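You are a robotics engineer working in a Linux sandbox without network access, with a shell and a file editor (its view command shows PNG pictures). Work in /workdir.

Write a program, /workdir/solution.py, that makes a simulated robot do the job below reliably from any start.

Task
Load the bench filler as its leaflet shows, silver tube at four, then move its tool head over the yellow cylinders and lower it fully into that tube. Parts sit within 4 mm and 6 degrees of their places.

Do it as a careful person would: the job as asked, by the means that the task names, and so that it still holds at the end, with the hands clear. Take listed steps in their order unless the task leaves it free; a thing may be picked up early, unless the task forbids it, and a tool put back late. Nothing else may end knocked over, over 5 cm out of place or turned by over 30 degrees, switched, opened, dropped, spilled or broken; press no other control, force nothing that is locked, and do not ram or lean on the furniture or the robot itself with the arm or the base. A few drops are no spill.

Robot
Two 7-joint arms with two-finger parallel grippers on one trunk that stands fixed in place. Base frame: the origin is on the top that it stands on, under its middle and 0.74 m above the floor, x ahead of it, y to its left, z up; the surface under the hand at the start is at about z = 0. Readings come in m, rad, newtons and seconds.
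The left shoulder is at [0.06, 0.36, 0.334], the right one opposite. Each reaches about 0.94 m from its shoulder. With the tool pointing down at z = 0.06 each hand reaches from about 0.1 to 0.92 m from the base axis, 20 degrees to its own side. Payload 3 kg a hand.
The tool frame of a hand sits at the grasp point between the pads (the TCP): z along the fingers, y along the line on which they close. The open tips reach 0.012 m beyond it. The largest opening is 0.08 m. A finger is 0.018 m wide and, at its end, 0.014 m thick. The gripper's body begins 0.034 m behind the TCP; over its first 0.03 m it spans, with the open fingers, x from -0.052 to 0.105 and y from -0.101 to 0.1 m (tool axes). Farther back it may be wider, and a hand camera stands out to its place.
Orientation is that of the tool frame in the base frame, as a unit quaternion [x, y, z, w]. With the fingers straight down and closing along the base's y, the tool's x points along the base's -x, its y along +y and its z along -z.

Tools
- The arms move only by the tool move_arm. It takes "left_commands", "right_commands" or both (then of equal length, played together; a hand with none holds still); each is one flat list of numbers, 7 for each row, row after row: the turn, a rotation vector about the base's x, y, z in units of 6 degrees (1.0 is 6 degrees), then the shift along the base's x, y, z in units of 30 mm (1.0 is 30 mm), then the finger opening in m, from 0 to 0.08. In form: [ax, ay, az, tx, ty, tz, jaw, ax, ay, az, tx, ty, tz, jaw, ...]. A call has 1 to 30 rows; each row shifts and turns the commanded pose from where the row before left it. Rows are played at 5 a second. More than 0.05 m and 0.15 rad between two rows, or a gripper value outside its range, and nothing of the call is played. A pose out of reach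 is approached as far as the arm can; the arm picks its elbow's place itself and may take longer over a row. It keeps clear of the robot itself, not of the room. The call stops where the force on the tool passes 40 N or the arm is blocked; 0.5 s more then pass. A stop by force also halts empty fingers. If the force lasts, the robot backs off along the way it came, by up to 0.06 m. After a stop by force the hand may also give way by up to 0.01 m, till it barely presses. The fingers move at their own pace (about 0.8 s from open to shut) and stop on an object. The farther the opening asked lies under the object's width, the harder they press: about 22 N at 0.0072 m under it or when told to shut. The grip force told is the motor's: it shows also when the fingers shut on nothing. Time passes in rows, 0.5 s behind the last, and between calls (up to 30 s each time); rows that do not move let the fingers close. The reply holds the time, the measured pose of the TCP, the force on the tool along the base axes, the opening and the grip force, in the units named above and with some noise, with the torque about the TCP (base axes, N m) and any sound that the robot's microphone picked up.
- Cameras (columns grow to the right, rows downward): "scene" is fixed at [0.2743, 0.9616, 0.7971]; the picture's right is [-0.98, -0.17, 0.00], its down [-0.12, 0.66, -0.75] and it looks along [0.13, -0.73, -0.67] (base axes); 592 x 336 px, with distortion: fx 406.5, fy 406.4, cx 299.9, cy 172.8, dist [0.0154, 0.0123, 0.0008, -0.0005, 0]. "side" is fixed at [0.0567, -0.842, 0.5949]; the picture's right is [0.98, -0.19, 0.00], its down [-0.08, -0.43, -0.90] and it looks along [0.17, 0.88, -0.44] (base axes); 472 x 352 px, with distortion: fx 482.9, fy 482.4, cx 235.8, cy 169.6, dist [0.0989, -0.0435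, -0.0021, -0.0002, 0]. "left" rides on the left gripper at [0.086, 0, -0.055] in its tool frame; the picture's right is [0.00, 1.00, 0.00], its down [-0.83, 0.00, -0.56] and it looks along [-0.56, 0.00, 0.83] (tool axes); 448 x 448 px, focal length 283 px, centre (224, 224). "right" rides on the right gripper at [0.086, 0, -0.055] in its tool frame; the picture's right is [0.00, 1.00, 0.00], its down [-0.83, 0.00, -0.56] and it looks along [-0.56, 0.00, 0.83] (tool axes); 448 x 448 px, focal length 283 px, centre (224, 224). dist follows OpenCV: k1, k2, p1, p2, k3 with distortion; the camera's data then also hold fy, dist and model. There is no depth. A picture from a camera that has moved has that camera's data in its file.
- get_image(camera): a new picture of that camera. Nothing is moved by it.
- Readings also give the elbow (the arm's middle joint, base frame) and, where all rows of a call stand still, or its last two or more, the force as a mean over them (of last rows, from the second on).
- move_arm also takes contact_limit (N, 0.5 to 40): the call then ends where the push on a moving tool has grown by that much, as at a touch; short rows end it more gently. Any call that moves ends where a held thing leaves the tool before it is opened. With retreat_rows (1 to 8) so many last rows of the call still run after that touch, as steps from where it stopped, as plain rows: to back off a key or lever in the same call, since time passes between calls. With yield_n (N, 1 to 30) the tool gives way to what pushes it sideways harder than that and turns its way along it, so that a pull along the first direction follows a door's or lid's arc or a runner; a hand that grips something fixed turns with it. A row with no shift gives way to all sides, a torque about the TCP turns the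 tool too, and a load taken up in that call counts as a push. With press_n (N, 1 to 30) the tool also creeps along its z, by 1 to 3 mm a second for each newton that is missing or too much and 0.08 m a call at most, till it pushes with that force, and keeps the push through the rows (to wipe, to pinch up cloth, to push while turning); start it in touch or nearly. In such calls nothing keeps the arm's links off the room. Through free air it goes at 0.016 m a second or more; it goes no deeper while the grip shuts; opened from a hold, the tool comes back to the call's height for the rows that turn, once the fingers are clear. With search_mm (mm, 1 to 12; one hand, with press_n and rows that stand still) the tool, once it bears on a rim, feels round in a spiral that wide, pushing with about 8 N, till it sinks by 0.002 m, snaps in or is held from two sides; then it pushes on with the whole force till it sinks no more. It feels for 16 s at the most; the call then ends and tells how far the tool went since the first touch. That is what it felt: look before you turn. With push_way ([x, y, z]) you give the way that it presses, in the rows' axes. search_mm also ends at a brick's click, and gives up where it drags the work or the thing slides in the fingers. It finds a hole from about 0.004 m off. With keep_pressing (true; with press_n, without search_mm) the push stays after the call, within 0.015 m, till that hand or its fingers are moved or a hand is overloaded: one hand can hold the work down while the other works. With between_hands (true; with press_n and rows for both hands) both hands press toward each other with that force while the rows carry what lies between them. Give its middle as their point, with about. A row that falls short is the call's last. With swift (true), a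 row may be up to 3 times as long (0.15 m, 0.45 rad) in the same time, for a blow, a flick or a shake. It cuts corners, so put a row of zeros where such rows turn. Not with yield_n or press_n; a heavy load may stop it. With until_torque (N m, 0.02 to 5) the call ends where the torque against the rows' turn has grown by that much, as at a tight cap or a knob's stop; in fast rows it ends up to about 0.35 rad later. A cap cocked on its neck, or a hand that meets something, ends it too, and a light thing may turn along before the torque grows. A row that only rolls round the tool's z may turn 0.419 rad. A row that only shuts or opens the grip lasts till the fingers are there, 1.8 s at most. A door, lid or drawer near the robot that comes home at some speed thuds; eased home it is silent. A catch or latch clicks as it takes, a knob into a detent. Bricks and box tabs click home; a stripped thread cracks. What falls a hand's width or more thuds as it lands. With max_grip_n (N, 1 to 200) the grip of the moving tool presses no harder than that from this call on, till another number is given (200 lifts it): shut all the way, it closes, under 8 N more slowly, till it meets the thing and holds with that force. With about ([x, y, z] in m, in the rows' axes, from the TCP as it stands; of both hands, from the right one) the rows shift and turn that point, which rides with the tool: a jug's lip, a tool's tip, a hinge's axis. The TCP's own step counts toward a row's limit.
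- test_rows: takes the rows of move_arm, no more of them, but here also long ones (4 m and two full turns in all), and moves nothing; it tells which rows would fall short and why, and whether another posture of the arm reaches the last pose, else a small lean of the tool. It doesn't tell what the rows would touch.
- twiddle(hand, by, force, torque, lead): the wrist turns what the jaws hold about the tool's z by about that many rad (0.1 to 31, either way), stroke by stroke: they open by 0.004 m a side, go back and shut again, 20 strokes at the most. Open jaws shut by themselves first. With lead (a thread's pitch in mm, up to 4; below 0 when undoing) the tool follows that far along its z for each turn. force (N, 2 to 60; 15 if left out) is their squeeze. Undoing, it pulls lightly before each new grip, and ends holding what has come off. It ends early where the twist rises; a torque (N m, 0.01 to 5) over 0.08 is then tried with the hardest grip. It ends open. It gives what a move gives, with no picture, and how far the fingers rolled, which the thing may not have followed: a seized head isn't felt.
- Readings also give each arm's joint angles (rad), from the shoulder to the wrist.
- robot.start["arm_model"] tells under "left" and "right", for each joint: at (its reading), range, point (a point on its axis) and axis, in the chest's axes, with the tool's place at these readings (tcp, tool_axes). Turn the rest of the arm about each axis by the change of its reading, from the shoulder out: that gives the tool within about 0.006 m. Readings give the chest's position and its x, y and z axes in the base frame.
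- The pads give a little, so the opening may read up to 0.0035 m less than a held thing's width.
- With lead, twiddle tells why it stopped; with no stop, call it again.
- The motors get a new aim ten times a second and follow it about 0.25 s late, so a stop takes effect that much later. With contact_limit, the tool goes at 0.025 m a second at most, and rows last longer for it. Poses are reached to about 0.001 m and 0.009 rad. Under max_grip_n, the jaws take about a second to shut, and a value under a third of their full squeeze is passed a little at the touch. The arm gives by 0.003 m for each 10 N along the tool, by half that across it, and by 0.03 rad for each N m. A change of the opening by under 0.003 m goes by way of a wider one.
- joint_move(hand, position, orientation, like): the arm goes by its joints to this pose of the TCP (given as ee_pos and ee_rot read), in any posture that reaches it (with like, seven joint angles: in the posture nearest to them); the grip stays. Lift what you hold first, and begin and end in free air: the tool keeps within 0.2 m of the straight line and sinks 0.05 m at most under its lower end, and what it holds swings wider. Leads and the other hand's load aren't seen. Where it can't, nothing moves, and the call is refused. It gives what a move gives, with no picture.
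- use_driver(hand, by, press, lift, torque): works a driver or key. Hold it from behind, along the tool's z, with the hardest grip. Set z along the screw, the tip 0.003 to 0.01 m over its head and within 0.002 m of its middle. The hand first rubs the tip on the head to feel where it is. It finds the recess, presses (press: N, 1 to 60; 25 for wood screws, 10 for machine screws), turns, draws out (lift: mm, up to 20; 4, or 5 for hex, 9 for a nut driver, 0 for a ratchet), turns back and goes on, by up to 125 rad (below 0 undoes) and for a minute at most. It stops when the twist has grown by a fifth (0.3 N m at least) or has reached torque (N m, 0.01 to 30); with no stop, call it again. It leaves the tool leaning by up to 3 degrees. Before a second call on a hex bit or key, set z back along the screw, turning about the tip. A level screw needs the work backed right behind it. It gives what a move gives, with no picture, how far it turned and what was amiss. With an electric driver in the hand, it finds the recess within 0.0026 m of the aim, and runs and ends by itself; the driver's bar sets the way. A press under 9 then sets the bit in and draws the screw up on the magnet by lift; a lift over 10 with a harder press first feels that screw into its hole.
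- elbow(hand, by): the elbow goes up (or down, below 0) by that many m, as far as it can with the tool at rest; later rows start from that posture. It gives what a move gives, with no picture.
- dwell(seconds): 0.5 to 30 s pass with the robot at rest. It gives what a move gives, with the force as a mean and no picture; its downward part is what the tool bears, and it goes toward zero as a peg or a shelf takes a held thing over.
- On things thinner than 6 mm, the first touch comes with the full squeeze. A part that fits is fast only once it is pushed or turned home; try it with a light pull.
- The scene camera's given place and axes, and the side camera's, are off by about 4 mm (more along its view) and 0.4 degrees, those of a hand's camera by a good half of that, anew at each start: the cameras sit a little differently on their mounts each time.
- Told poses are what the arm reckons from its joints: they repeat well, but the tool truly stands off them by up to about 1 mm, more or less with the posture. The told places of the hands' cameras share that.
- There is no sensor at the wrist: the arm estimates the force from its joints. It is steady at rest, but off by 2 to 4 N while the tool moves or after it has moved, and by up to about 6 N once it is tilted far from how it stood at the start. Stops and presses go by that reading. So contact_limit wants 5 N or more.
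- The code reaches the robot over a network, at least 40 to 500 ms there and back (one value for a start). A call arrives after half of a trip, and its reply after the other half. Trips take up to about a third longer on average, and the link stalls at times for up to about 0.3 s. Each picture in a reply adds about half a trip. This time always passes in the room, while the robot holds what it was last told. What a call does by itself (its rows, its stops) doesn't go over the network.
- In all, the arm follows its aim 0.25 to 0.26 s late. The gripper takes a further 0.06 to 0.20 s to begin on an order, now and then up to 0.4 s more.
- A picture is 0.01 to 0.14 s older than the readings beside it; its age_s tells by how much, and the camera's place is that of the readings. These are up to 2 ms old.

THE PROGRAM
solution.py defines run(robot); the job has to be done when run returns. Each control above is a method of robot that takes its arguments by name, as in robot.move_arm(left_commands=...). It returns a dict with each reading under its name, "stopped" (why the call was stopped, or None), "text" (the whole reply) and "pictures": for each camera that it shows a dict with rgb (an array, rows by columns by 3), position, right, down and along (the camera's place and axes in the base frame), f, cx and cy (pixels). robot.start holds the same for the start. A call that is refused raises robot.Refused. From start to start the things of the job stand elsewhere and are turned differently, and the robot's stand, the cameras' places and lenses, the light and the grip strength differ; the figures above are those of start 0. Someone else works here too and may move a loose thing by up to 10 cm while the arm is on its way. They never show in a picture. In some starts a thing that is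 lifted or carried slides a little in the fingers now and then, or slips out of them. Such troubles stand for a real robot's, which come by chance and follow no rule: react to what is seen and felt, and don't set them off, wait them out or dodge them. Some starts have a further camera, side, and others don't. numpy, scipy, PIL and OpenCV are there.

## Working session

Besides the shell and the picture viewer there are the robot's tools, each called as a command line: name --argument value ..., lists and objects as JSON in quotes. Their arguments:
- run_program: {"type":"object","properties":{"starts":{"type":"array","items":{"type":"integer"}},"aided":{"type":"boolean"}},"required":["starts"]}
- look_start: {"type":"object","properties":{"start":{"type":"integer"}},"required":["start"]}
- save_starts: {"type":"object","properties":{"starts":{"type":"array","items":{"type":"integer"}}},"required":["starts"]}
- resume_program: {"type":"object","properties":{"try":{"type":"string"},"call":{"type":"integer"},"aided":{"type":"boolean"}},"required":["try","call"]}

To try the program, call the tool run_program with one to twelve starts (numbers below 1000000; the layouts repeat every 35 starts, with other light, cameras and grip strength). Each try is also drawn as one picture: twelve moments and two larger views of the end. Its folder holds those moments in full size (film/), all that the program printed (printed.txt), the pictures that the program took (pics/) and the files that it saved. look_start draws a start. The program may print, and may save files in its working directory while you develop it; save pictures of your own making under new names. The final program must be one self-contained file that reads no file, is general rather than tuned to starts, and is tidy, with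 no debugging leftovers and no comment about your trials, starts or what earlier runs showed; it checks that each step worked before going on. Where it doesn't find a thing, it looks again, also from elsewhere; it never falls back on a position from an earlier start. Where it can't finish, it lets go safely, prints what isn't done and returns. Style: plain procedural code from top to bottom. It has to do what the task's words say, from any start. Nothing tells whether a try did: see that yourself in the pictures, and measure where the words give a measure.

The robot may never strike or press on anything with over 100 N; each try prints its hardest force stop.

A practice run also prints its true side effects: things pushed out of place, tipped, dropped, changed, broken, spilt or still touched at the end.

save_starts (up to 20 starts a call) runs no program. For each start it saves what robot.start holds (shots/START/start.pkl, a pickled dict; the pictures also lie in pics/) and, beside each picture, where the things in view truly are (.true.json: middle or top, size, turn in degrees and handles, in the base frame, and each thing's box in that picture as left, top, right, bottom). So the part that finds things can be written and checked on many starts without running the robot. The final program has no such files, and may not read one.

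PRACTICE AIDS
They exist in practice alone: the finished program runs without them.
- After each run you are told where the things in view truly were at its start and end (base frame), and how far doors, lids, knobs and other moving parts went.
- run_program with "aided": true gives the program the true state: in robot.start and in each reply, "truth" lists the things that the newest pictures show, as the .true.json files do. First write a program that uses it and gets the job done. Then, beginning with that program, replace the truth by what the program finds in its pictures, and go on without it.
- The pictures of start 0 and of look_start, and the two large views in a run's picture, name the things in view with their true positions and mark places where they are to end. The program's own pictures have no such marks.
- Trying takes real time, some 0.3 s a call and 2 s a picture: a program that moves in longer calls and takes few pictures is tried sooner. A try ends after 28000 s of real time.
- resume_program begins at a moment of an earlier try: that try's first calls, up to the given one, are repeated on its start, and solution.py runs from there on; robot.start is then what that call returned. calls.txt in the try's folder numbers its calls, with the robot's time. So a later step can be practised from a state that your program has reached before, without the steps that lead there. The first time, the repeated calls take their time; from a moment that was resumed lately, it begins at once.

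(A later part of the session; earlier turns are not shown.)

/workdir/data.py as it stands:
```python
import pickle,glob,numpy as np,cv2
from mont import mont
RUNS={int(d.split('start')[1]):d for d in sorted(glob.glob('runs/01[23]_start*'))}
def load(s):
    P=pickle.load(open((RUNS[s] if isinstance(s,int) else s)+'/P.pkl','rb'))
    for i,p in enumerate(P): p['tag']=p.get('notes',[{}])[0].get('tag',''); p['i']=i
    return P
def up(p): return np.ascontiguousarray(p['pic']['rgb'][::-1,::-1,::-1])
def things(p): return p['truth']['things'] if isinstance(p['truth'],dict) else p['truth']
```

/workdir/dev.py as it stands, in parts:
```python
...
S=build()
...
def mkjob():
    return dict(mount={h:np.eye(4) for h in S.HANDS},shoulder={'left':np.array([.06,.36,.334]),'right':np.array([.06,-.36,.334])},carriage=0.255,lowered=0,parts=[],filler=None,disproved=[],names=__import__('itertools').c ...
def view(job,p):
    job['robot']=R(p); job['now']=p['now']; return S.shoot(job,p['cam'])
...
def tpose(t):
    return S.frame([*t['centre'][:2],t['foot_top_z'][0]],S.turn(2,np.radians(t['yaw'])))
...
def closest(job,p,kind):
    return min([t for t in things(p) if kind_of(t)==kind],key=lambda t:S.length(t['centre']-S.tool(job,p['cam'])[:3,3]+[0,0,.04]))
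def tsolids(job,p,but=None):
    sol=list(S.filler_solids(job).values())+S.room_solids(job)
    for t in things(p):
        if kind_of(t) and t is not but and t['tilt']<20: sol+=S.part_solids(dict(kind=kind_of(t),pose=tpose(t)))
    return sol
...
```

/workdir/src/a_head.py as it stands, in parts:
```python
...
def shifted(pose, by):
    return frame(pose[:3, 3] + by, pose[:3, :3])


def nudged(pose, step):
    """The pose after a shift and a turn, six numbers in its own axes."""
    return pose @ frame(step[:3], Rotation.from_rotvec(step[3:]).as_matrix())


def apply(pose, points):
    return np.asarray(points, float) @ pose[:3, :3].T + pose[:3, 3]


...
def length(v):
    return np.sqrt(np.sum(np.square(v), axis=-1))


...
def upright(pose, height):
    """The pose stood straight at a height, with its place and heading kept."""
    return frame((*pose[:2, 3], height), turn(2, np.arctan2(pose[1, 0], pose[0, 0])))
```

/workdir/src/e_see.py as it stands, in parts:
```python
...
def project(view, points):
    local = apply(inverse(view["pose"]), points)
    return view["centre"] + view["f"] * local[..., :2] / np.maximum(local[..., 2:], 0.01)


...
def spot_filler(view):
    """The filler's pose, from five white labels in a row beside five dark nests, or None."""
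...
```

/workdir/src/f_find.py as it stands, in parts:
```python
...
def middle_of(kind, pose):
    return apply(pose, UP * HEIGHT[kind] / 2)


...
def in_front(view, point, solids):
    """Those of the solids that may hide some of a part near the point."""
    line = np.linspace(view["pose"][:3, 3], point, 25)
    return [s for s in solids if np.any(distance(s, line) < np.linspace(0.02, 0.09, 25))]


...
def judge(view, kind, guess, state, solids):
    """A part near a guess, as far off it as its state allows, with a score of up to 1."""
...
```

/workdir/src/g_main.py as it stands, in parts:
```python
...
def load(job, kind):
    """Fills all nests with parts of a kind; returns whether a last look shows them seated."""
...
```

```bash
cd /workdir && grep -h mounts runs/01[78]*/log.txt | cut -c1-170; grep ' p\(9\|1[0-7]\)\]' runs/018_start9/log.txt | grep -v ' jm \|TEXT' | cut -c1-170 | head -50
```

```text
[33 59 p8] mounts [3.1 0.5 2.4 0.2 1.7 4.1] [0.12 0.02 0.04 0.04 0.03 0.04] rms 0.27 [ 0.3598  0.1448 -0.0001] 0.04
[35 54 p8] mounts [0.7 1.3 1.8 1.2 1.8 0.8] [-0.01 -0.17  0.1  -0.01  0.13 -0.04] rms 0.32 [0.3595 0.1949 0.0006] -0.02
[26 44 p5] mounts [-1.3 -0.9 -0.6 -0.7 -0.9 -0.9] [-0.09 -0.25 -0.07  0.03 -0.08  0.03] rms 0.08 [ 0.3601  0.2951 -0.    ] -0.05
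[35 48 p8] mounts [ 0.6 -2.8  3.2 -0.7 -0.4 10.2] [ 0.3   0.17 -0.1   0.14  0.05  0.11] rms 0.29 [ 0.3603  0.1953 -0.0008] -0.12
[29 42 p6] mounts [ 1.1  0.  -5.3 -1.5  2.5 -3. ] [ 0.22  0.01  0.05 -0.05  0.04 -0.02] rms 0.12 [ 0.36    0.2444 -0.0002] 0.12
[32 44 p7] mounts [-3.7  0.5 -2.6 -0.9  3.2  1.6] [-0.1  -0.11  0.18  0.04  0.01 -0.18] rms 0.07 [ 0.36    0.1951 -0.0001] 0.02
[36 54 p8] mounts [2.3 0.4 3.  1.4 0.1 3.4] [-0.09  0.07  0.21 -0.03  0.24 -0.2 ] rms 0.15 [0.3602 0.195  0.0002] 0.11
[36 49 p8] mounts [ 0.6 -2.7  3.2 -0.4 -0.3 10.2] [ 0.31  0.17 -0.11  0.16  0.01  0.12] rms 0.28 [ 0.3602  0.1952 -0.0008] -0.12
[33 39 p8] mounts [-0.2 -1.7  1.1 -0.4  0.6  4. ] [-0.03  0.05 -0.03  0.05 -0.29  0.01] rms 0.11 [0.3598 0.0958 0.0001] 0.29
[35 58 p8] mounts [-1.5 -0.4  7.   0.8 -0.  -1.6] [ 0.01  0.04  0.07  0.02  0.01 -0.1 ] rms 0.15 [ 0.3598  0.1952 -0.0003] -0.04
[36 50 p8] mounts [ 1.7  1.3  2.6 -0.2  0.1  3.1] [ 0.08  0.01 -0.05  0.12  0.09  0.06] rms 0.18 [0.3598 0.195  0.0001] -0.0
[32 40 p7] mounts [-0.4  0.5  1.6 -1.9  0.5 -0.5] [-0.26 -0.11 -0.11  0.45  0.11  0.07] rms 0.40 [0.3603 0.1949 0.0004] 0.01
[40 53 p9]   locate holder standing 0.87 true [0.43, -0.08, 0.035] err [-1.5  1.8  0. ] tilt 0.0/0 yaw 0.2
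[40 53 p9]   adjust [-5.2  3.6  0. ] [0.  0.  0.6]
[43 58 p9]   forget holder 4 [ 0.4285 -0.0782  0.035 ]
[44 59 p9] put plan cost 1.14 [ 0.9   0.86  0.38  1.44 -0.77  0.72 -2.  ]
[48 65 p10]   held share 0.97 change [0.3 1.4 1.5] [ 0.2 -0.1 -0.1] true [0.363, 0.345, 0.102] err [-2.3  2.9  0.7] tilt 0.4/0 yaw -0.1
[48 65 p10]   target share 0.62 [-1.1  2.3 -0. ] [0.3592 0.3491 0.0163]
[52 68 p11]   held share 0.99 change [0.2 0.1 0.1] [ 0.1 -0.2 -0.1] true [0.361, 0.347, 0.064] err [-2.5  2.2  1.7] tilt 0.6/0 yaw -0.2
[52 68 p11]   target share 0.61 [-1.5  1.8 -0. ] [0.3587 0.3487 0.0163]
[53 70 p11]   before [-0.2  0.7 13.9] [-0.14 -0.1  -0.15]
[54 71 p11]   down [0.2 0.6 1.3] [-3.5 -2.5 -1.3]
[58 75 p12]   locate holder standing 0.77 true [0.361, 0.346, 0.051] err [-2.8  2.6  0.4] tilt 0.0/0 yaw -2.9
[58 75 p12] CARRY holder 3 right cost 1.34 [ 0.2847 -0.0833  0.058 ] [ 0.25 -0.23 -0.94] to [0.3602 0.2709 0.0164] [ 1.14 -0.01 -0.2   2.78 -0.73  0.54 -0.78]
[63 82 p13]   locate holder standing 0.84 true [0.282, -0.082, 0.035] err [-0.7  2.2  0. ] tilt 0.0/0 yaw 0.3
[63 82 p13]   adjust [-3.4  3.6  0. ] [ 0.  -0.   0.6]
[66 87 p13]   forget holder 3 [ 0.2813 -0.0798  0.035 ]
[67 88 p13] put plan cost 0.80 [ 0.95  0.64  0.21  1.8  -0.66  0.51 -2.02]
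[70 92 p14]   held share 0.96 change [-0.1  0.8  0.9] [-0.1  0.3 -0.1] true [0.362, 0.269, 0.101] err [-1.7  2.8  1.1] tilt 0.4/1 yaw -0.3
[70 92 p14]   target share 0.79 [-1.8  2.4  0. ] [0.3584 0.2733 0.0164]
[74 95 p15]   held share 0.98 change [0.2 0.1 0.1] [ 0.1 -0.2 -0. ] true [0.36, 0.271, 0.064] err [-1.8  2.   1.2] tilt 0.3/0 yaw -0.3
[74 95 p15]   target share 0.66 [ 1.6  2.3 -0. ] [0.3618 0.2731 0.0164]
[77 97 p16]   held share 0.96 change [-0.4 -0.1 -0.1] [-0.1  0.4  0.1] true [0.364, 0.271, 0.064] err [-2.4  2.   1.4] tilt 0.2/0 yaw 0.8
[77 97 p16]   target share 0.67 [ 1.7  2.4 -0. ] [0.3619 0.2732 0.0164]
[78 99 p16]   before [-0.3 -0.3 14. ] [ 0.12  0.19 -0.17]
[79 100 p16]   down [0.3 0.5 6.6] [-0.2 -2.6 -0.8]
[82 102 p17]   held share 0.96 change [0.1 0.  0. ] [ 0.  -0.1  0. ] true [0.364, 0.271, 0.064] err [-2.5  2.2  1. ] tilt 0.2/0 yaw 0.9
[82 102 p17]   target share 0.55 [-0.   2.3 -0. ] [0.3602 0.2731 0.0164]
[83 103 p17]   before [-0.4 -0.3 14.7] [-0.14 -0.02  0.27]
[85 108 p17]   down [-1.8  1.7  0.7] [-0.6 -2.2  0.7]
```

```bash
cd /workdir && cat > t23.py <<'E'
from dev import *
from multiprocessing import Pool
from scipy.optimize import least_squares
import glob
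def fm(sightings,px,sp,vs):
    n=len(sightings)
    def unpack(x): return ({"left":S.nudged(np.eye(4),x[:6]),"right":S.nudged(np.eye(4),x[6:12])},S.nudged(S.upright(sightings[0][1],0.0),x[12:18]))
    def misses(x):
        m,f=unpack(x)
        p=[S.project({**v,"pose":S.shifted(v["pose"],x[18+3*i:21+3*i])@m[v["hand"]]},S.apply(f,S.LABELS))-S.project(v,S.apply(seen,S.LABELS)) for i,(v,seen) in enumerate(sightings)]
        return np.append(np.ravel(p)/px,x/spread)
    spread=np.array(sp*2+[0.02,0.02,0.0006,0.001,0.001,0.05]+[vs]*3*n)
    x=least_squares(misses,0*spread,x_scale=spread).x
    return unpack(x),x,px*np.sqrt((misses(x)[:10*n].reshape(n,10)**2).mean(1))
V={'old':(0.4,[.002,.002,.004,.003,.003,.003],1e-6),'b':(0.25,[.0025,.0025,.005,.004,.004,.004],1e-6),'c':(0.15,[.0025,.0025,.005,.004,.004,.004],3e-4)}
def one(d):
    P=load(d); job=mkjob(); W=[view(job,p) for p in P if p['tag']=='cal']; si=[(v,f) for v in W for f in [S.spot_filler(v)] if f is not None]; out={}
    for k,a in V.items():
        (job['mount'],job['filler']),x,r=fm(si,*a); E={'left':[],'right':[]}
        for p in P[:60]:
            if p['tag']!='hover holder' and not(p['tag']=='hover tube'): continue
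            kd=p['tag'][6:]; v=view(job,p); t=closest(job,p,kd)
            if t['tilt']>1 or t['foot_top_z'][0]>0.007: continue
            f=S.judge(v,kd,tpose(t),'standing',[s for s in S.in_front(v,t['centre'],tsolids(job,p,t))]); E[p['cam']].append(1000*S.length((S.middle_of(kd,f['pose'])-t['centre'])[:2]))
        out[k]=(np.median(E['left']),np.median(E['right']) if E['right'] else 0,x,r)
    return d,out,''.join(v['hand'][0] for v,_ in si),len(W)
np.set_printoptions(precision=2)
for d,o,h,n in Pool(2).imap(one,sorted(glob.glob('runs/01[78]_*'))):
    print(d[5:],h,n,*[f'{k} {o[k][0]:.1f} {o[k][1]:.1f} |' for k in o],o['b'][3],(1000*o['c'][2][6:9]).round(1),np.degrees(o['c'][2][9:12]))
E
OMP_NUM_THREADS=1 python t23.py
```

```text
017_start0 lllrrrr 8 old 0.7 0.5 | b 0.8 0.5 | c 0.7 0.5 | [0.36 0.07 0.39 0.24 0.13 0.2  0.32] [0.2 1.5 4. ] [0.01 0.05 0.04]
017_start1 llllrrrr 8 old 0.9 0.5 | b 0.7 1.0 | c 0.7 0.4 | [0.37 0.18 0.24 0.38 0.41 0.14 0.23 0.37] [1.1 1.6 1.3] [-0.02  0.15 -0.05]
017_start3 llllr 5 old 0.4 0.4 | b 0.3 0.5 | c 0.4 0.6 | [0.07 0.07 0.09 0.08 0.03] [-0.3 -0.9 -0.9] [ 0.03 -0.15  0.03]
017_start5 llllrrrr 8 old 1.6 0.8 | b 2.0 1.4 | c 1.5 0.6 | [0.39 0.15 0.19 0.45 0.17 0.14 0.13 0.25] [-0.6 -0.1  9.6] [0.19 0.04 0.11]
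018_start10 llllrr 6 old 0.4 0.6 | b 0.4 0.6 | c 0.4 0.8 | [0.12 0.07 0.12 0.07 0.12 0.15] [-1.8  1.8 -3.2] [-0.19  0.12 -0.  ]
018_start2 llllrr 7 old 0.5 1.0 | b 0.5 1.1 | c 0.5 0.8 | [0.04 0.07 0.05 0.06 0.08 0.04] [-1.4  3.1  1.5] [ 0.03  0.1  -0.16]
018_start4 lllrrr 8 old 1.4 0.4 | b 1.4 0.3 | c 1.4 0.3 | [0.14 0.04 0.18 0.13 0.08 0.19] [1.6 0.1 3.5] [-0.03  0.22 -0.2 ]
018_start5 llllrrrr 8 old 0.8 0.8 | b 1.0 1.2 | c 0.7 0.7 | [0.28 0.21 0.28 0.47 0.17 0.12 0.17 0.16] [-0.3 -0.1  9.6] [ 0.19 -0.02  0.11]
018_start6 lllrrr 8 old 0.8 0.6 | b 0.8 0.8 | c 0.8 0.4 | [0.08 0.04 0.09 0.11 0.08 0.13] [-0.7  0.7  4. ] [ 0.07 -0.25  0.01]
018_start7 lllrrrr 8 old 1.0 0.6 | b 0.9 0.9 | c 1.0 0.6 | [0.15 0.03 0.18 0.14 0.09 0.17 0.1 ] [ 0.8  0.2 -1.8] [ 0.05  0.02 -0.1 ]
018_start8 lllrrr 8 old 0.9 0.7 | b 1.0 0.5 | c 0.6 0.7 | [0.13 0.15 0.23 0.18 0.06 0.22] [-0.4 -0.1  3.2] [0.1  0.11 0.06]
018_start9 llllrrr 7 old 0.9 1.8 | b 0.9 2.2 | c 0.8 1.2 | [0.23 0.13 0.2  0.36 0.6  0.25 0.6 ] [-1.5 -0.2 -0.1] [0.33 0.05 0.06]
```

```bash
cd /workdir; ls; wc -l src/*.py; cat mk.sh ed.py ev.sh; cat src/a_head.py src/b_kin.py src/c_move.py
```

```text
data.py
dev.py
ed.py
ev.sh
geo.py
lib0.py
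m1.py
m2.py
mk.sh
mont.py
pics
runs
shots
sim.py
solution.py
src
start0
sum18.sh
t1.py
t10.py
t11.py
t12.py
t13.py
t14.py
t15.py
t16.py
t17.py
t18.py
t19.py
t2.py
t20.py
t21.py
t22.py
t23.py
t3.py
t4.py
t5.py
t6.py
t7.py
t8.py
t9.py
t_disc.py
t_held.py
t_lie.py
t_plan.py
tab.py
tab2.py
v
   111 src/a_head.py
   274 src/b_kin.py
   220 src/c_move.py
   120 src/d_plan.py
    48 src/dbg.py
   267 src/e_see.py
    68 src/exp1.py
    57 src/exp2.py
   108 src/exp3.py
    26 src/exp4.py
    17 src/exp5.py
   386 src/f_find.py
   456 src/g_main.py
  2158 total
#!/bin/bash
cd /workdir
if [ "$1" = final ]; then cat src/{a_head,b_kin,c_move,d_plan,e_see,f_find,g_main}.py | grep -v '#DBG' > solution.py
else cat src/{a_head,b_kin,c_move,d_plan,e_see,f_find,g_main}.py ${1:+src/$1.py} src/dbg.py > solution.py; fi
python -c "import solution" && (python -m pyflakes solution.py 2>/dev/null; wc -l solution.py)
class Ed:
    def __init__(s,name): s.f=f'src/{name}.py' if '.' not in name else name; s.s=open(s.f).read()
    def __enter__(s): return s
    def __exit__(s,t,*a):
        if t is None: open(s.f,'w').write(s.s)
    def sub(s,a,b,new):
        i=s.s.index(a); j=s.s.index(b,i) if b else len(s.s); s.s=s.s[:i]+new+s.s[j:]
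    def rep(s,a,b):
        assert s.s.count(a)==1,(s.s.count(a),a); s.s=s.s.replace(a,b)
#!/bin/bash
# usage: ev.sh RUN : events per start
for d in $(ls -d runs/$1_start* | sort -t t -k3 -n); do echo "== $d"; grep -h 'LOST\|NOT \|PUSH\|no route\|Trace\|thud\|blocked\|passed\|put plan cost [3-9]' $d/log.txt | cut -c1-${2:-95} | head -${3:-14}; done
"""Load the bench filler as its leaflet shows, then lower its head into the silver tube.

The leaflet's order: five yellow holders into the nests, a tube into each holder (the silver
one at four), the carriage to four, the head down. Lengths are in m, angles in rad unless
they are named degrees, and a pose is a 4 x 4 matrix in the base frame.
"""
import heapq
import itertools

import cv2
import numpy as np
from scipy import ndimage
from scipy.optimize import least_squares
from scipy.spatial.transform import Rotation

# The filler, in a frame on the table under nest 3: x toward the rail, y toward nest 1.
PITCH = 0.076
NEST_Y = {n: (3 - n) * PITCH for n in range(1, 6)}
PLATE_TOP, NEST_FLOOR, NEST_RIM = 0.006, 0.016, 0.022
LABEL_X, LABEL_Z = -0.044, 0.0163
LABELS = np.array([(LABEL_X, y, LABEL_Z) for y in NEST_Y.values()])
CARRIAGE_HOME = 0.255
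KNOB_X, KNOB_Z, KNOB_TOP, KNOB_RADIUS = 0.054, 0.308, 0.321, 0.014
HANDLE_X, HANDLE_Z, HANDLE_TOP, HEAD_STROKE = -0.039, 0.21, 0.2195, 0.04
RACK_X, RACK_Y, RACK_PITCH, RACK_FLOOR, RACK_TOP = -0.005, 0.375, 0.058, 0.005, 0.036
SILVER_NEST = 4

# The parts, in a frame at the middle of the foot with z up the axis.
HOLDER_HEIGHT, HOLDER_RADIUS, BORE_RADIUS, BORE_FLOOR = 0.07, 0.0225, 0.014, 0.012
FLANGE_HALF, FLANGE_HEIGHT = 0.028, 0.0095
TUBE_HEIGHT, TUBE_RADIUS, NECK_RADIUS = 0.115, 0.013, 0.0109

# The arms. The left one is the mirror image of the right one.
HANDS = ("left", "right")
OTHER = {"left": "right", "right": "left"}
PARKED = np.array([-0.7, -0.35, 0.0, 1.9, 0.0, 1.59, 0.0])
UPPER_ARM = np.array([0.0825, 0.0, 0.316])
FOREARM = np.array([-0.0825, 0.0, 0.384])
WRIST = np.array([-0.088, 0.0, 0.207])
MIRROR = {"left": np.array([1.0, -1.0, 1.0]), "right": np.ones(3)}
DOWN = np.diag([-1.0, 1.0, -1.0])
UP = np.array([0.0, 0.0, 1.0])
OPEN = 0.08
CAMERA = np.array([[0, -0.827, -0.5622, 0.086], [1, 0, 0, 0], [0, -0.5622, 0.827, -0.055],
                   [0, 0, 0, 1]])


# ---------------------------------------------------------------- geometry

def turn(axis, angle):
    """Rotation matrices about the axis 0, 1 or 2, for one angle or an array of them."""
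    angle = np.asarray(angle, float)
    i, j = (axis + 1) % 3, (axis + 2) % 3
    rot = np.zeros(angle.shape + (3, 3))
    rot[..., axis, axis] = 1
    rot[..., i, i] = rot[..., j, j] = np.cos(angle)
    rot[..., j, i] = np.sin(angle)
    rot[..., i, j] = -rot[..., j, i]
    return rot


def frame(origin=(0, 0, 0), rot=np.eye(3)):
    pose = np.eye(4)
    pose[:3, :3], pose[:3, 3] = rot, origin
    return pose


def inverse(pose):
    return frame(-pose[:3, :3].T @ pose[:3, 3], pose[:3, :3].T)


def shifted(pose, by):
    return frame(pose[:3, 3] + by, pose[:3, :3])


def nudged(pose, step):
    """The pose after a shift and a turn, six numbers in its own axes."""
    return pose @ frame(step[:3], Rotation.from_rotvec(step[3:]).as_matrix())


def apply(pose, points):
    return np.asarray(points, float) @ pose[:3, :3].T + pose[:3, 3]


def difference(a, b):
    """The shift and the rotation vector, in base axes, that lead from pose a to pose b."""
    return b[:3, 3] - a[:3, 3], Rotation.from_matrix(b[:3, :3] @ a[:3, :3].T).as_rotvec()


def length(v):
    return np.sqrt(np.sum(np.square(v), axis=-1))


def unit(v):
    return v / np.maximum(length(v), 1e-12)[..., None]


def pointing(yaw_degrees, lean_degrees=0.0):
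    """Tool axes: fingers down, the hand leaning to its camera's side, then turned about z."""
    return turn(2, np.radians(yaw_degrees)) @ turn(1, -np.radians(lean_degrees)) @ DOWN


def tilt(pose):
    return np.arccos(np.clip(pose[2, 2], -1, 1))


def upright(pose, height):
    """The pose stood straight at a height, with its place and heading kept."""
    return frame((*pose[:2, 3], height), turn(2, np.arctan2(pose[1, 0], pose[0, 0])))


# ---------------------------------------------------------------- kinematics

def links(q):
    """Origins and axes of a right arm's links, from its shoulder, for rows of joint angles."""
    rots = [turn(2, q[..., 0])]
    for k in range(1, 7):
        rots.append(rots[-1] @ turn(2 - k % 2, q[..., k]))
    elbow = rots[2] @ UPPER_ARM
    wrist = elbow + rots[3] @ FOREARM
    tcp = wrist + rots[5] @ WRIST
    return [0 * tcp] * 3 + [elbow, wrist, wrist, tcp], rots


def to_arm(job, hand, pose):
    """A base pose as a right arm with its shoulder at the origin would see it."""
    m = MIRROR[hand]
    return frame((pose[:3, 3] - job["shoulder"][hand]) * m, pose[:3, :3] * np.outer(m, m))


def tool_at(job, hand, q):
    origins, rots = links(q)
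    m = MIRROR[hand]
    return frame(origins[6] * m + job["shoulder"][hand], rots[6] * np.outer(m, m))


def strain(job, q):
    """How awkward postures are: near a joint's limit, or with the elbow swung aside."""
    room = np.minimum(q - job["range"][:, 0], job["range"][:, 1] - q)
    wanted = np.array([0.5, 0.4, 0.5, 0.2, 0.5, 0.4, 0.4])
    cost = 3.5 * np.sum(np.maximum(0, 1 - room / wanted) ** 2, axis=-1)
    cost = cost + 0.15 * q[..., 2] ** 2 + 0.2 * q[..., 4] ** 2 + 0.03 * q[..., 0] ** 2
    cost = cost + 4 * np.maximum(0, 1.2 - q[..., 3]) ** 2
    return np.where((room.min(axis=-1) > 0.02) & (q[..., 3] > 0.65), cost, np.inf)


def postures(job, hand, pose):
    """The joint angles that reach a pose, one set for each of many angles of the last joint."""
    goal = to_arm(job, hand, pose)
    q7 = np.tile(np.linspace(*job["range"][6], 96), 2)
    branch = np.repeat([1.0, -1.0], 96)
    rot6 = goal[:3, :3] @ turn(2, -q7)
    wrist = goal[:3, 3] - rot6 @ WRIST
    a, b = length(UPPER_ARM), length(FOREARM)
    with np.errstate(invalid="ignore"):
        q4 = (np.arccos((length(wrist) ** 2 - a * a - b * b) / (2 * a * b))
              + np.arcsin(UPPER_ARM[0] / a) - np.arcsin(FOREARM[0] / b))
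        in4 = FOREARM + turn(1, -q4) @ UPPER_ARM
        in6 = np.einsum("nij,ni->nj", rot6, wrist)
        q6 = (branch * np.arccos(in4[:, 2] / np.hypot(in6[:, 0], in6[:, 2]))
              - np.arctan2(in6[:, 0], in6[:, 2]))
        q6 = (q6 + 1.8) % (2 * np.pi) - 1.8
        in5 = np.einsum("nij,nj->ni", turn(1, q6), in6)
        q5 = np.angle((in4[:, 0] + 1j * in4[:, 1]) * (in5[:, 0] - 1j * in5[:, 1]))
        rot3 = rot6 @ turn(1, -q6) @ turn(2, -q5) @ turn(1, -q4)
        q = np.vstack([np.column_stack([
            np.arctan2(s * rot3[:, 1, 2], s * rot3[:, 0, 2]), s * np.arccos(rot3[:, 2, 2]),
            np.arctan2(s * rot3[:, 2, 1], -s * rot3[:, 2, 0]), q4, q5, q6, q7]) for s in (1, -1)])
        cost = strain(job, q)
    order = np.argsort(cost)
    return q[order[cost[order] < 7]]


def follow(job, hand, q, poses):
    """The postures in which the arm passes through nearby poses from q, or None."""
    track = []
    for pose in poses:
        goal = to_arm(job, hand, pose)
        for _ in range(25):
            origins, rots = links(q)
            error = np.concatenate(difference(frame(origins[6], rots[6]), goal))
            if length(error) < 3e-4:
                break
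            axes = np.array([rots[k][:, 2 - k % 2] for k in range(7)])
            jacobian = np.hstack([np.cross(axes, origins[6] - np.array(origins)), axes]).T
            room = np.minimum(q - job["range"][:, 0], job["range"][:, 1] - q)
            ease = np.clip(room / 0.15, 0.05, 1) ** 2
            step = ease * (jacobian.T @ np.linalg.solve(
                (jacobian * ease) @ jacobian.T + 1e-5 * np.eye(6), error))
            q = q + step * min(1.0, 0.2 / np.abs(step).max())
        else:
            return None
        if not np.isfinite(strain(job, q)):
            return None
        track.append(q)
    return np.array(track)


# ---------------------------------------------------------------- room to move

def balls(start, end, count, radius):
    return np.column_stack([np.linspace(start, end, count), np.full(count, radius)])


def hand_balls(jaw):
    """Balls (x, y, z, radius) that fill the hand, in the tool frame of a right arm."""
    parts = [balls((x, -0.09, -0.045), (x, 0.09, -0.045), 15, 0.0125) for x in (-0.01, 0.01)]
    parts += [balls((0, -0.08, z), (0, 0.08, z), 9, 0.026) for z in (-0.062, -0.083)]
    parts += [balls((0, 0.085, -0.105), (0, 0.06, -0.105), 2, 0.023),
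              balls((0, 0, -0.085), (0, 0, -0.085), 1, 0.036),
              balls((0, 0, -0.12), (0, 0, -0.15), 2, 0.047),
              balls((-0.012, -0.068, -0.118), (0.012, -0.068, -0.118), 2, 0.023),
              balls((-0.039, 0, -0.05), (-0.039, 0, -0.07), 2, 0.018),
              balls((0.04, 0, -0.084), (0.07, 0, -0.072), 3, 0.01),
              balls((0.093, 0, -0.062), (0.093, 0, -0.062), 1, 0.02)]
    for s in (-1, 1):
        parts += [balls((x, s * (jaw / 2 + 0.007), -0.005), (x, s * (jaw / 2 + 0.007), 0.005),
                        2, 0.0075) for x in (-0.003, 0.003)]
        parts.append(balls((0, s * (jaw / 2 + 0.012), -0.016),
                           (0, s * (jaw / 2 + 0.015), -0.028), 2, 0.012))
    return np.vstack(parts)


LINK_BALLS = {
    3: np.vstack([balls((0, -0.05, 0), (0, 0.05, 0), 2, 0.065),
                  balls((-0.07, 0, 0.06), (-0.0825, 0, 0.17), 3, 0.062)]),
    4: np.vstack([balls((0, 0.06, -0.17), (0, 0.09, -0.06), 4, 0.038),
                  balls((0, 0.04, 0), (0, 0.078, 0), 2, 0.056)]),
    5: np.vstack([balls((0, -0.012, 0), (-0.04, -0.008, -0.005), 2, 0.053),
                  balls((-0.088, 0, 0.03), (-0.088, 0, -0.055), 4, 0.047)]),
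}


def arm_balls(job, hand, q, jaw, load=None):
    """Centres (postures x balls x 3) and radii of an arm and of a load given in its tool frame."""
    origins, rots = links(np.atleast_2d(q))
    groups = list(LINK_BALLS.items()) + [(6, hand_balls(jaw))]
    if load is not None:
        groups.append((6, load * np.append(MIRROR[hand], 1)))
    centres = np.concatenate([b[:, :3] @ rots[k].transpose(0, 2, 1) + origins[k][:, None]
                              for k, b in groups], axis=1)
    return (centres * MIRROR[hand] + job["shoulder"][hand],
            np.concatenate([b[:, 3] for _, b in groups]))


def part_balls(kind, pose):
    if kind == "holder":
        edge = FLANGE_HALF - 0.005
        found = np.vstack([balls((0, 0, 0.024), (0, 0, 0.056), 3, 0.025)]
                          + [balls((x, -edge, 0.005), (x, edge, 0.005), 4, 0.007)
                             for x in np.linspace(-edge, edge, 4)])
    else:
        found = balls((0, 0, 0.01), (0, 0, TUBE_HEIGHT - 0.01), 9, TUBE_RADIUS + 0.001)
    return np.column_stack([apply(pose, found[:, :3]), found[:, 3]])


def box(pose, x, y, z, rounding=0.0):
    """A solid between limits in a pose's axes; the rounding of its upright edges makes rods."""
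    limits = np.array([x, y, z], float)
    half = (limits[:, 1] - limits[:, 0]) / 2 - [rounding, rounding, 0]
    return inverse(pose @ frame(limits.mean(axis=1))), half, rounding


def rod(pose, radius, z):
    return box(pose, (-radius, radius), (-radius, radius), z, radius)


def layer(height):
    return box(frame(), (-2, 2), (-2, 2), (-1, height))


def part_solids(part):
    if part["kind"] == "holder":
        side = (-FLANGE_HALF, FLANGE_HALF)
        return [rod(part["pose"], HOLDER_RADIUS, (0, HOLDER_HEIGHT)),
                box(part["pose"], side, side, (0, FLANGE_HEIGHT))]
    return [rod(part["pose"], TUBE_RADIUS, (0, TUBE_HEIGHT))]


def filler_solids(job):
    """The filler and what is fixed round it, by name."""
    base = job["filler"]
    carriage = base @ frame((0, job["carriage"], 0))
    head = carriage @ frame((0, 0, -job["lowered"]))
    return {
        "plate": box(base, (-0.058, 0.096), (-0.197, 0.305), (0, PLATE_TOP)),
        "tray": box(base, (-0.053, 0.036), (-0.197, 0.197), (0, NEST_RIM)),
        "rail": box(base, (0.062, 0.094), (-0.19, 0.3), (0.055, 0.105)),
        "near post": box(base, (0.064, 0.096), (-0.197, -0.17), (0, 0.111)),
        "far post": box(base, (0.064, 0.096), (0.272, 0.302), (0, 0.111)),
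        "slide": box(carriage, (0.06, 0.1), (-0.02, 0.02), (0.055, 0.115)),
        "column": box(carriage, (0.04, 0.067), (-0.015, 0.015), (0.05, 0.287)),
        "knob": rod(carriage @ frame((KNOB_X, 0, 0)), KNOB_RADIUS, (0.287, KNOB_TOP)),
        "hopper": box(head, (-0.029, 0.029), (-0.041, 0.041), (0.25, 0.288)),
        "funnel": box(head, (-0.022, 0.045), (-0.028, 0.028), (0.225, 0.25)),
        "bracket": box(head, (-0.022, 0.045), (-0.014, 0.014), (0.192, 0.225)),
        "handle": box(head, (-0.063, -0.022), (-0.011, 0.011), (0.2, HANDLE_TOP)),
        "nozzle": rod(head, 0.006, (0.169, 0.2)),
        "rack": box(base @ frame((RACK_X, RACK_Y, 0)), (-0.147, 0.147), (-0.026, 0.026),
                    (0, RACK_TOP)),
        "leaflets": box(base @ frame((0.135, 0, 0), turn(1, 0.63)), (0, 0.2), (-1.1, 0.115),
                        (0, 0.33)),
        "test plate": box(base, (0.085, 0.2), (-1.1, -0.43), (0, 0.05)),
        "hoses": box(base, (-0.22, 0.09), (-1.1, -0.47), (0, 0.016)),
        "wall": box(base, (0.41, 0.6), (-1.5, 1.5), (0, 1.5)),
    }


def room_solids(job):
    """The robot's own mast and the feet of its arms."""
    solids = [rod(frame(), 0.05, (0, 0.09)),
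              box(frame(), (-0.12, 0.06), (-0.035, 0.035), (0.04, 0.1)),
              rod(frame((0, 0, 0.05), turn(1, -0.26)), 0.04, (0, 1.2))]
    for shoulder in job["shoulder"].values():
        foot = frame(shoulder * [1, 1, 0])
        solids += [box(foot, (-0.155, 0.078), (-0.097, 0.097), (0, 0.05), 0.07),
                   rod(foot, 0.072, (0, 0.22)), rod(foot, 0.1, (0.22, 0.4))]
    return solids


def scenery(job, without=()):
    """All that stands on the table, but for the named pieces and parts."""
    solids = room_solids(job)
    if job["filler"] is not None:
        solids += [s for name, s in filler_solids(job).items() if name not in without]
    for part in job["parts"]:
        if part["name"] not in without:
            solids += part_solids(part)
    return solids


def obstacles(job, hand, without=()):
    """What an arm keeps off: the scenery, a zone round each shoulder, and the table while unseen."""
    solids = [rod(frame(shoulder), 0.108, (-0.29, 0.07)) for shoulder in job["shoulder"].values()]
    solids.append(rod(frame(job["shoulder"][OTHER[hand]]), 0.145, (-0.13, 0.4)))
    if job["filler"] is None:
        solids.append(box(frame(), (0.2, 1), (-1, 1), (0, KNOB_TOP)))
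    return solids + scenery(job, without)


def arm_solids(job, hand):
    origins, rots = links(joints(job, hand))
    m = MIRROR[hand]
    return [box(frame(origins[k] * m + job["shoulder"][hand], rots[k] * np.outer(m, m)), x, y, z)
            for k, x, y, z in ((2, (-0.07, 0.15), (-0.12, 0.12), (0, 0.38)),
                               (3, (-0.16, 0.06), (-0.13, 0.13), (-0.06, 0.45)),
                               (6, (-0.07, 0.12), (-0.11, 0.11), (-0.3, 0.02)))]


def distance(solid, points):
    to_solid, half, rounding = solid
    over = np.abs(apply(to_solid, points)) - half
    flat = (np.hypot(np.maximum(over[..., 0], 0), np.maximum(over[..., 1], 0))
            + np.minimum(np.maximum(over[..., 0], over[..., 1]), 0) - rounding)
    return (np.hypot(np.maximum(flat, 0), np.maximum(over[..., 2], 0))
            + np.minimum(np.maximum(flat, over[..., 2]), 0))


def gaps(centres, radii, solids, enough=0.03):
    """For each set of balls, its gap to the solids and the table, up to enough."""
    gap = np.minimum(enough, (centres[..., 2] - radii).min(axis=1) + 0.008)
    low = (centres - radii[:, None]).min(axis=1) - enough
    high = (centres + radii[:, None]).max(axis=1) + enough
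    for solid in solids:
        to_solid, half, rounding = solid
        middle = -to_solid[:3, 3] @ to_solid[:3, :3]
        extent = (half + rounding) @ np.abs(to_solid[:3, :3])
        near = np.all((low < middle + extent) & (high > middle - extent), axis=1) & (gap > -0.01)
        if near.any():
            gap[near] = np.minimum(gap[near], (distance(solid, centres[near]) - radii).min(axis=1))
    return gap


def clearance(job, hand, q, solids, jaw, load=None, sweep=None):
    """The arm's gap in each posture, also while it is shifted from there by the sweep."""
    centres, radii = arm_balls(job, hand, q, jaw, load)
    gap = gaps(centres, radii, solids)
    if sweep is not None:
        for share in np.linspace(0, 1, int(length(sweep) / 0.03) + 2)[1:]:
            free = gap > 0
            if free.any():
                gap[free] = np.minimum(gap[free], gaps(centres[free] + share * sweep, radii, solids))
    return gap


# ---------------------------------------------------------------- moving

def joints(job, hand):
    return np.array(job["now"][hand + "_joint angles"])


def tool(job, hand):
    now = job["now"]
    return frame(now[hand + "_ee_pos"], Rotation.from_quat(now[hand + "_ee_rot"]).as_matrix())


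def opening(job, hand):
    return job["now"][hand + "_gripper_width"]


def force(job, hand):
    return np.array(job["now"][hand + "_contact_force"])


def play(job, hand, rows, **options):
    """Plays rows of (turn, shift) at the hand's set opening; returns why they were stopped."""
    rows = [[*np.degrees(w) / 6, *np.asarray(s) / 0.03, job["jaw"][hand]] for w, s in rows]
    for first in range(0, len(rows), 30):
        flat = np.ravel(rows[first:first + 30]).tolist()
        job["now"] = job["robot"].move_arm(**{hand + "_commands": flat}, **options)
        if job["now"]["stopped"]:
            break
    return job["now"]["stopped"]


def still(count):
    return [(np.zeros(3), np.zeros(3))] * count


def straight(job, hand, goal, speed=0.1, **options):
    """Moves the tool on a straight line; returns why it was stopped, or None."""
    shift, swing = difference(job["aim"][hand], goal)
    count = int(max(length(shift) * 5 / speed, length(swing) / 0.08)) + 1
    stopped = play(job, hand, [(swing / count, shift / count)] * count, **options)
    short = length(difference(tool(job, hand), goal)[0]) > 0.008
    job["aim"][hand] = tool(job, hand) if stopped or short else goal
    return stopped


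def above(job, hand, q, jaw, least, most):
    """The posture straight above q, as far between two heights as there is room, or None."""
    pose, solids = tool_at(job, hand, q), obstacles(job, hand)
    track = follow(job, hand, q, [shifted(pose, UP * least * s) for s in (0.5, 1)])
    if track is None:
        return None
    wanted = min(clearance(job, hand, track[-1], solids, jaw)[0], 0.015) - 0.001
    for height in np.linspace(least, most, int((most - least) / 0.02) + 2)[1:]:
        higher = follow(job, hand, track[-1], [shifted(pose, UP * height)])
        if higher is None or clearance(job, hand, higher, solids, jaw)[0] < wanted:
            break
        track = higher
    return track[-1]


def rise(job, hand, least, most=0.0):
    """Lifts the tool straight up to a least height, and on to another as far as there is room."""
    aim = job["aim"][hand]
    least, most = np.maximum([least, max(least, most)], aim[2, 3]) - aim[2, 3]
    q = above(job, hand, joints(job, hand), opening(job, hand), least, most)
    if q is not None:
        least = (tool_at(job, hand, q) - tool_at(job, hand, joints(job, hand)))[2, 3]
    if least > 0.002:
        straight(job, hand, shifted(aim, UP * least))


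def set_jaw(job, hand, width):
    if job["jaw"][hand] != width:
        job["jaw"][hand] = width
        play(job, hand, still(2))


def leg_is_free(job, hand, a, b, solids, load):
    """Whether the straight way in the joints keeps its distance; less is asked near tight ends."""
    jaw = max(job["jaw"][hand], opening(job, hand))
    centres, radii = arm_balls(job, hand, np.linspace(a, b, 7), jaw, load)
    way = length(np.diff(centres, axis=0)).sum(axis=0).max()
    for count in (7, int(way / 0.012) + 3):
        t = np.linspace(0, 1, count)
        if count != 7:
            centres, radii = arm_balls(job, hand, a + t[:, None] * (b - a), jaw, load)
        gap = gaps(centres, radii, solids)
        ends, away = gap[[0, -1], None], way * np.array([t, 1 - t])
        wanted = np.minimum(np.maximum(ends, 0) + 0.06 * away, ends + 0.3 * away).min(axis=0)
        if np.any(gap < np.minimum(wanted - 0.003, 0.018)):
            return False
    return True


def detours(job, hand, start, goal, scatter):
    """Postures above and round the way between two postures, and some drawn back from the table."""
    random, first = job["random"], tool_at(job, hand, start)
    shift, swing = difference(first, tool_at(job, hand, goal))
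    offsets = [(t, UP * height, np.zeros(3)) for t in (0, 0.5, 1) for height in (0.03, 0.07, 0.13, 0.2)]
    offsets += [(np.clip(random.uniform(-0.2, 1.2), 0, 1),
                 scatter * random.normal([0, 0, 0.03], [0.07, 0.05, 0.03]),
                 scatter * random.normal(0, [0.1, 0.1, 0.3])) for _ in range(200)]
    stops = np.linspace(start, goal, 5)
    stops[:, 0] += stops[:, 2]
    stops[:, 1:6] = (-0.5, 0, 2.0, 0, 1.64)
    for t, aside, twist in offsets:
        q = start + t * (goal - start)
        rot = Rotation.from_rotvec(t * swing).as_matrix() @ first[:3, :3]
        if length(difference(frame(rot=rot), tool_at(job, hand, q))[1]) > 0.8:
            rot = tool_at(job, hand, q)[:3, :3]
        pose = frame(first[:3, 3] + t * shift + aside, Rotation.from_rotvec(twist).as_matrix() @ rot)
        track = follow(job, hand, q, [pose])
        if track is not None:
            stops = np.vstack([stops, track])
    return stops


def search(job, hand, stops, solids, load):
    """A short free chain of postures from the first stop to the second, or None."""
    half = length((links((stops[:, None] + stops) / 2)[0][6] - links(stops)[0][6]) * [1, 1, 2])
    cost = 0.2 + 0.1 * length(stops[:, None] - stops) + half + half.T
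    before, queue = {}, [(0.0, 0.0, 0, 0)]
    while queue and 1 not in before:
        _, spent, i, j = heapq.heappop(queue)
        if j in before or j and not leg_is_free(job, hand, stops[i], stops[j], solids, load):
            continue
        before[j] = i
        nearest = np.argsort(cost[j])
        for k in {1, *nearest[:20], *nearest[20:80:3]} - set(before):
            heapq.heappush(queue, (spent + cost[j, k] + 1.2 * cost[k, 1], spent + cost[j, k], j, k))
    if 1 not in before:
        return None
    chain, way = [1], []
    while chain[0] != 0:
        chain.insert(0, before[chain[0]])
    while len(chain) > 1:
        skip = next(k for k in range(len(chain) - 1, 0, -1) if k == 1 or (
            cost[chain[0], chain[k]] < cost[chain[:k], chain[1:k + 1]].sum()
            and leg_is_free(job, hand, stops[chain[0]], stops[chain[k]], solids, load)))
        chain = chain[skip:]
        way.append(stops[chain[0]])
    return way


def wander(job, hand, q, solids, load):
    """Postures that short random moves lead to from a cramped one, the roomier the likelier."""
    found = [q]
    for _ in range(150):
        q = min(job["random"].choice(found, 4), key=lambda q: strain(job, q) - 8 * links(q)[0][6][2])
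        step = np.clip(q + job["random"].normal(0, 0.15, 7), *(job["range"] + [0.04, -0.04]).T)
        if (np.isfinite(strain(job, step)) and leg_is_free(job, hand, q, step, solids, load)
                and clearance(job, hand, step, solids, opening(job, hand), load)[0] > 0.008):
            found.append(step)
    return found[1:]


def route(job, hand, goal, solids, load):
    """Postures to pass through on a free way to the goal posture, or None."""
    stops = [joints(job, hand), goal]
    path = links(np.linspace(*stops, 3))[0][6]
    direct = load is None or length(path[1] - (path[0] + path[2]) / 2) < 0.05
    if direct and leg_is_free(job, hand, *stops, solids, load):
        return [goal]
    for scatter in (1, 2, 4):
        more = detours(job, hand, stops[0], goal, scatter)
        gap = clearance(job, hand, more, solids, opening(job, hand), load)
        stops += list(more[np.isfinite(strain(job, more)) & (gap > 0.012)])
        for end in stops[:2] * (scatter > 1):
            stops += wander(job, hand, end, solids, load)
        way = search(job, hand, np.array(stops), solids, load)
        if way is not None:
            return way
    return None


def swing_to(job, hand, q, splits=3):
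    """Moves an arm by its joints, in shorter legs where a long one sags or is refused."""
    path = links(np.linspace(joints(job, hand), q, 9))[0][6]
    sags = (path[:, 2].min() < path[[0, -1], 2].min() - 0.03
            or length(path - np.linspace(path[0], path[-1], 9)).max() > 0.15)
    if not sags:
        aim = tool_at(job, hand, q)
        try:
            job["now"] = job["robot"].joint_move(
                hand=hand, position=aim[:3, 3].tolist(), like=q.tolist(),
                orientation=Rotation.from_matrix(aim[:3, :3]).as_quat().tolist())
            log(" jm", hand, aim[:3, 3], "qerr %.3f" % np.abs(joints(job, hand) - q).max())  #DBG
            there = not job["now"]["stopped"] and length(difference(tool(job, hand), aim)[0]) < 0.008
            job["aim"][hand] = aim if there else tool(job, hand)
            return there
        except job["robot"].Refused:
            pass
    return (splits > 0 and swing_to(job, hand, (joints(job, hand) + q) / 2, splits - 1)
            and swing_to(job, hand, q, splits - 1))


def travel(job, hand, goal, load=None):
    """Takes an arm to a posture, over any loose holder if it can; returns whether it got there."""
    centres, radii = arm_balls(job, hand, np.array([joints(job, hand), goal]), OPEN, load)
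    floor = layer(min(HOLDER_HEIGHT, np.min(centres[..., 2] - radii) - 0.025))
    solids = obstacles(job, hand) + arm_solids(job, OTHER[hand]) + [floor]
    stops = route(job, hand, goal, solids, load)
    if stops is None: log("no route", hand, joints(job, hand), goal)  #DBG
    there = stops is not None and all(swing_to(job, hand, q) for q in stops)
    if not there:
        job["trouble"][hand].append(goal)
    return there


def park(job, hand):
    return np.abs(joints(job, hand) - PARKED).max() < 0.3 or travel(job, hand, PARKED)


def bring(job, hand, goal, jaw):
    """Parks the other arm and takes an empty hand to a posture; returns whether it got there."""
    park(job, OTHER[hand])
    job["busy"] = hand
    set_jaw(job, hand, jaw)
    return travel(job, hand, goal)
```

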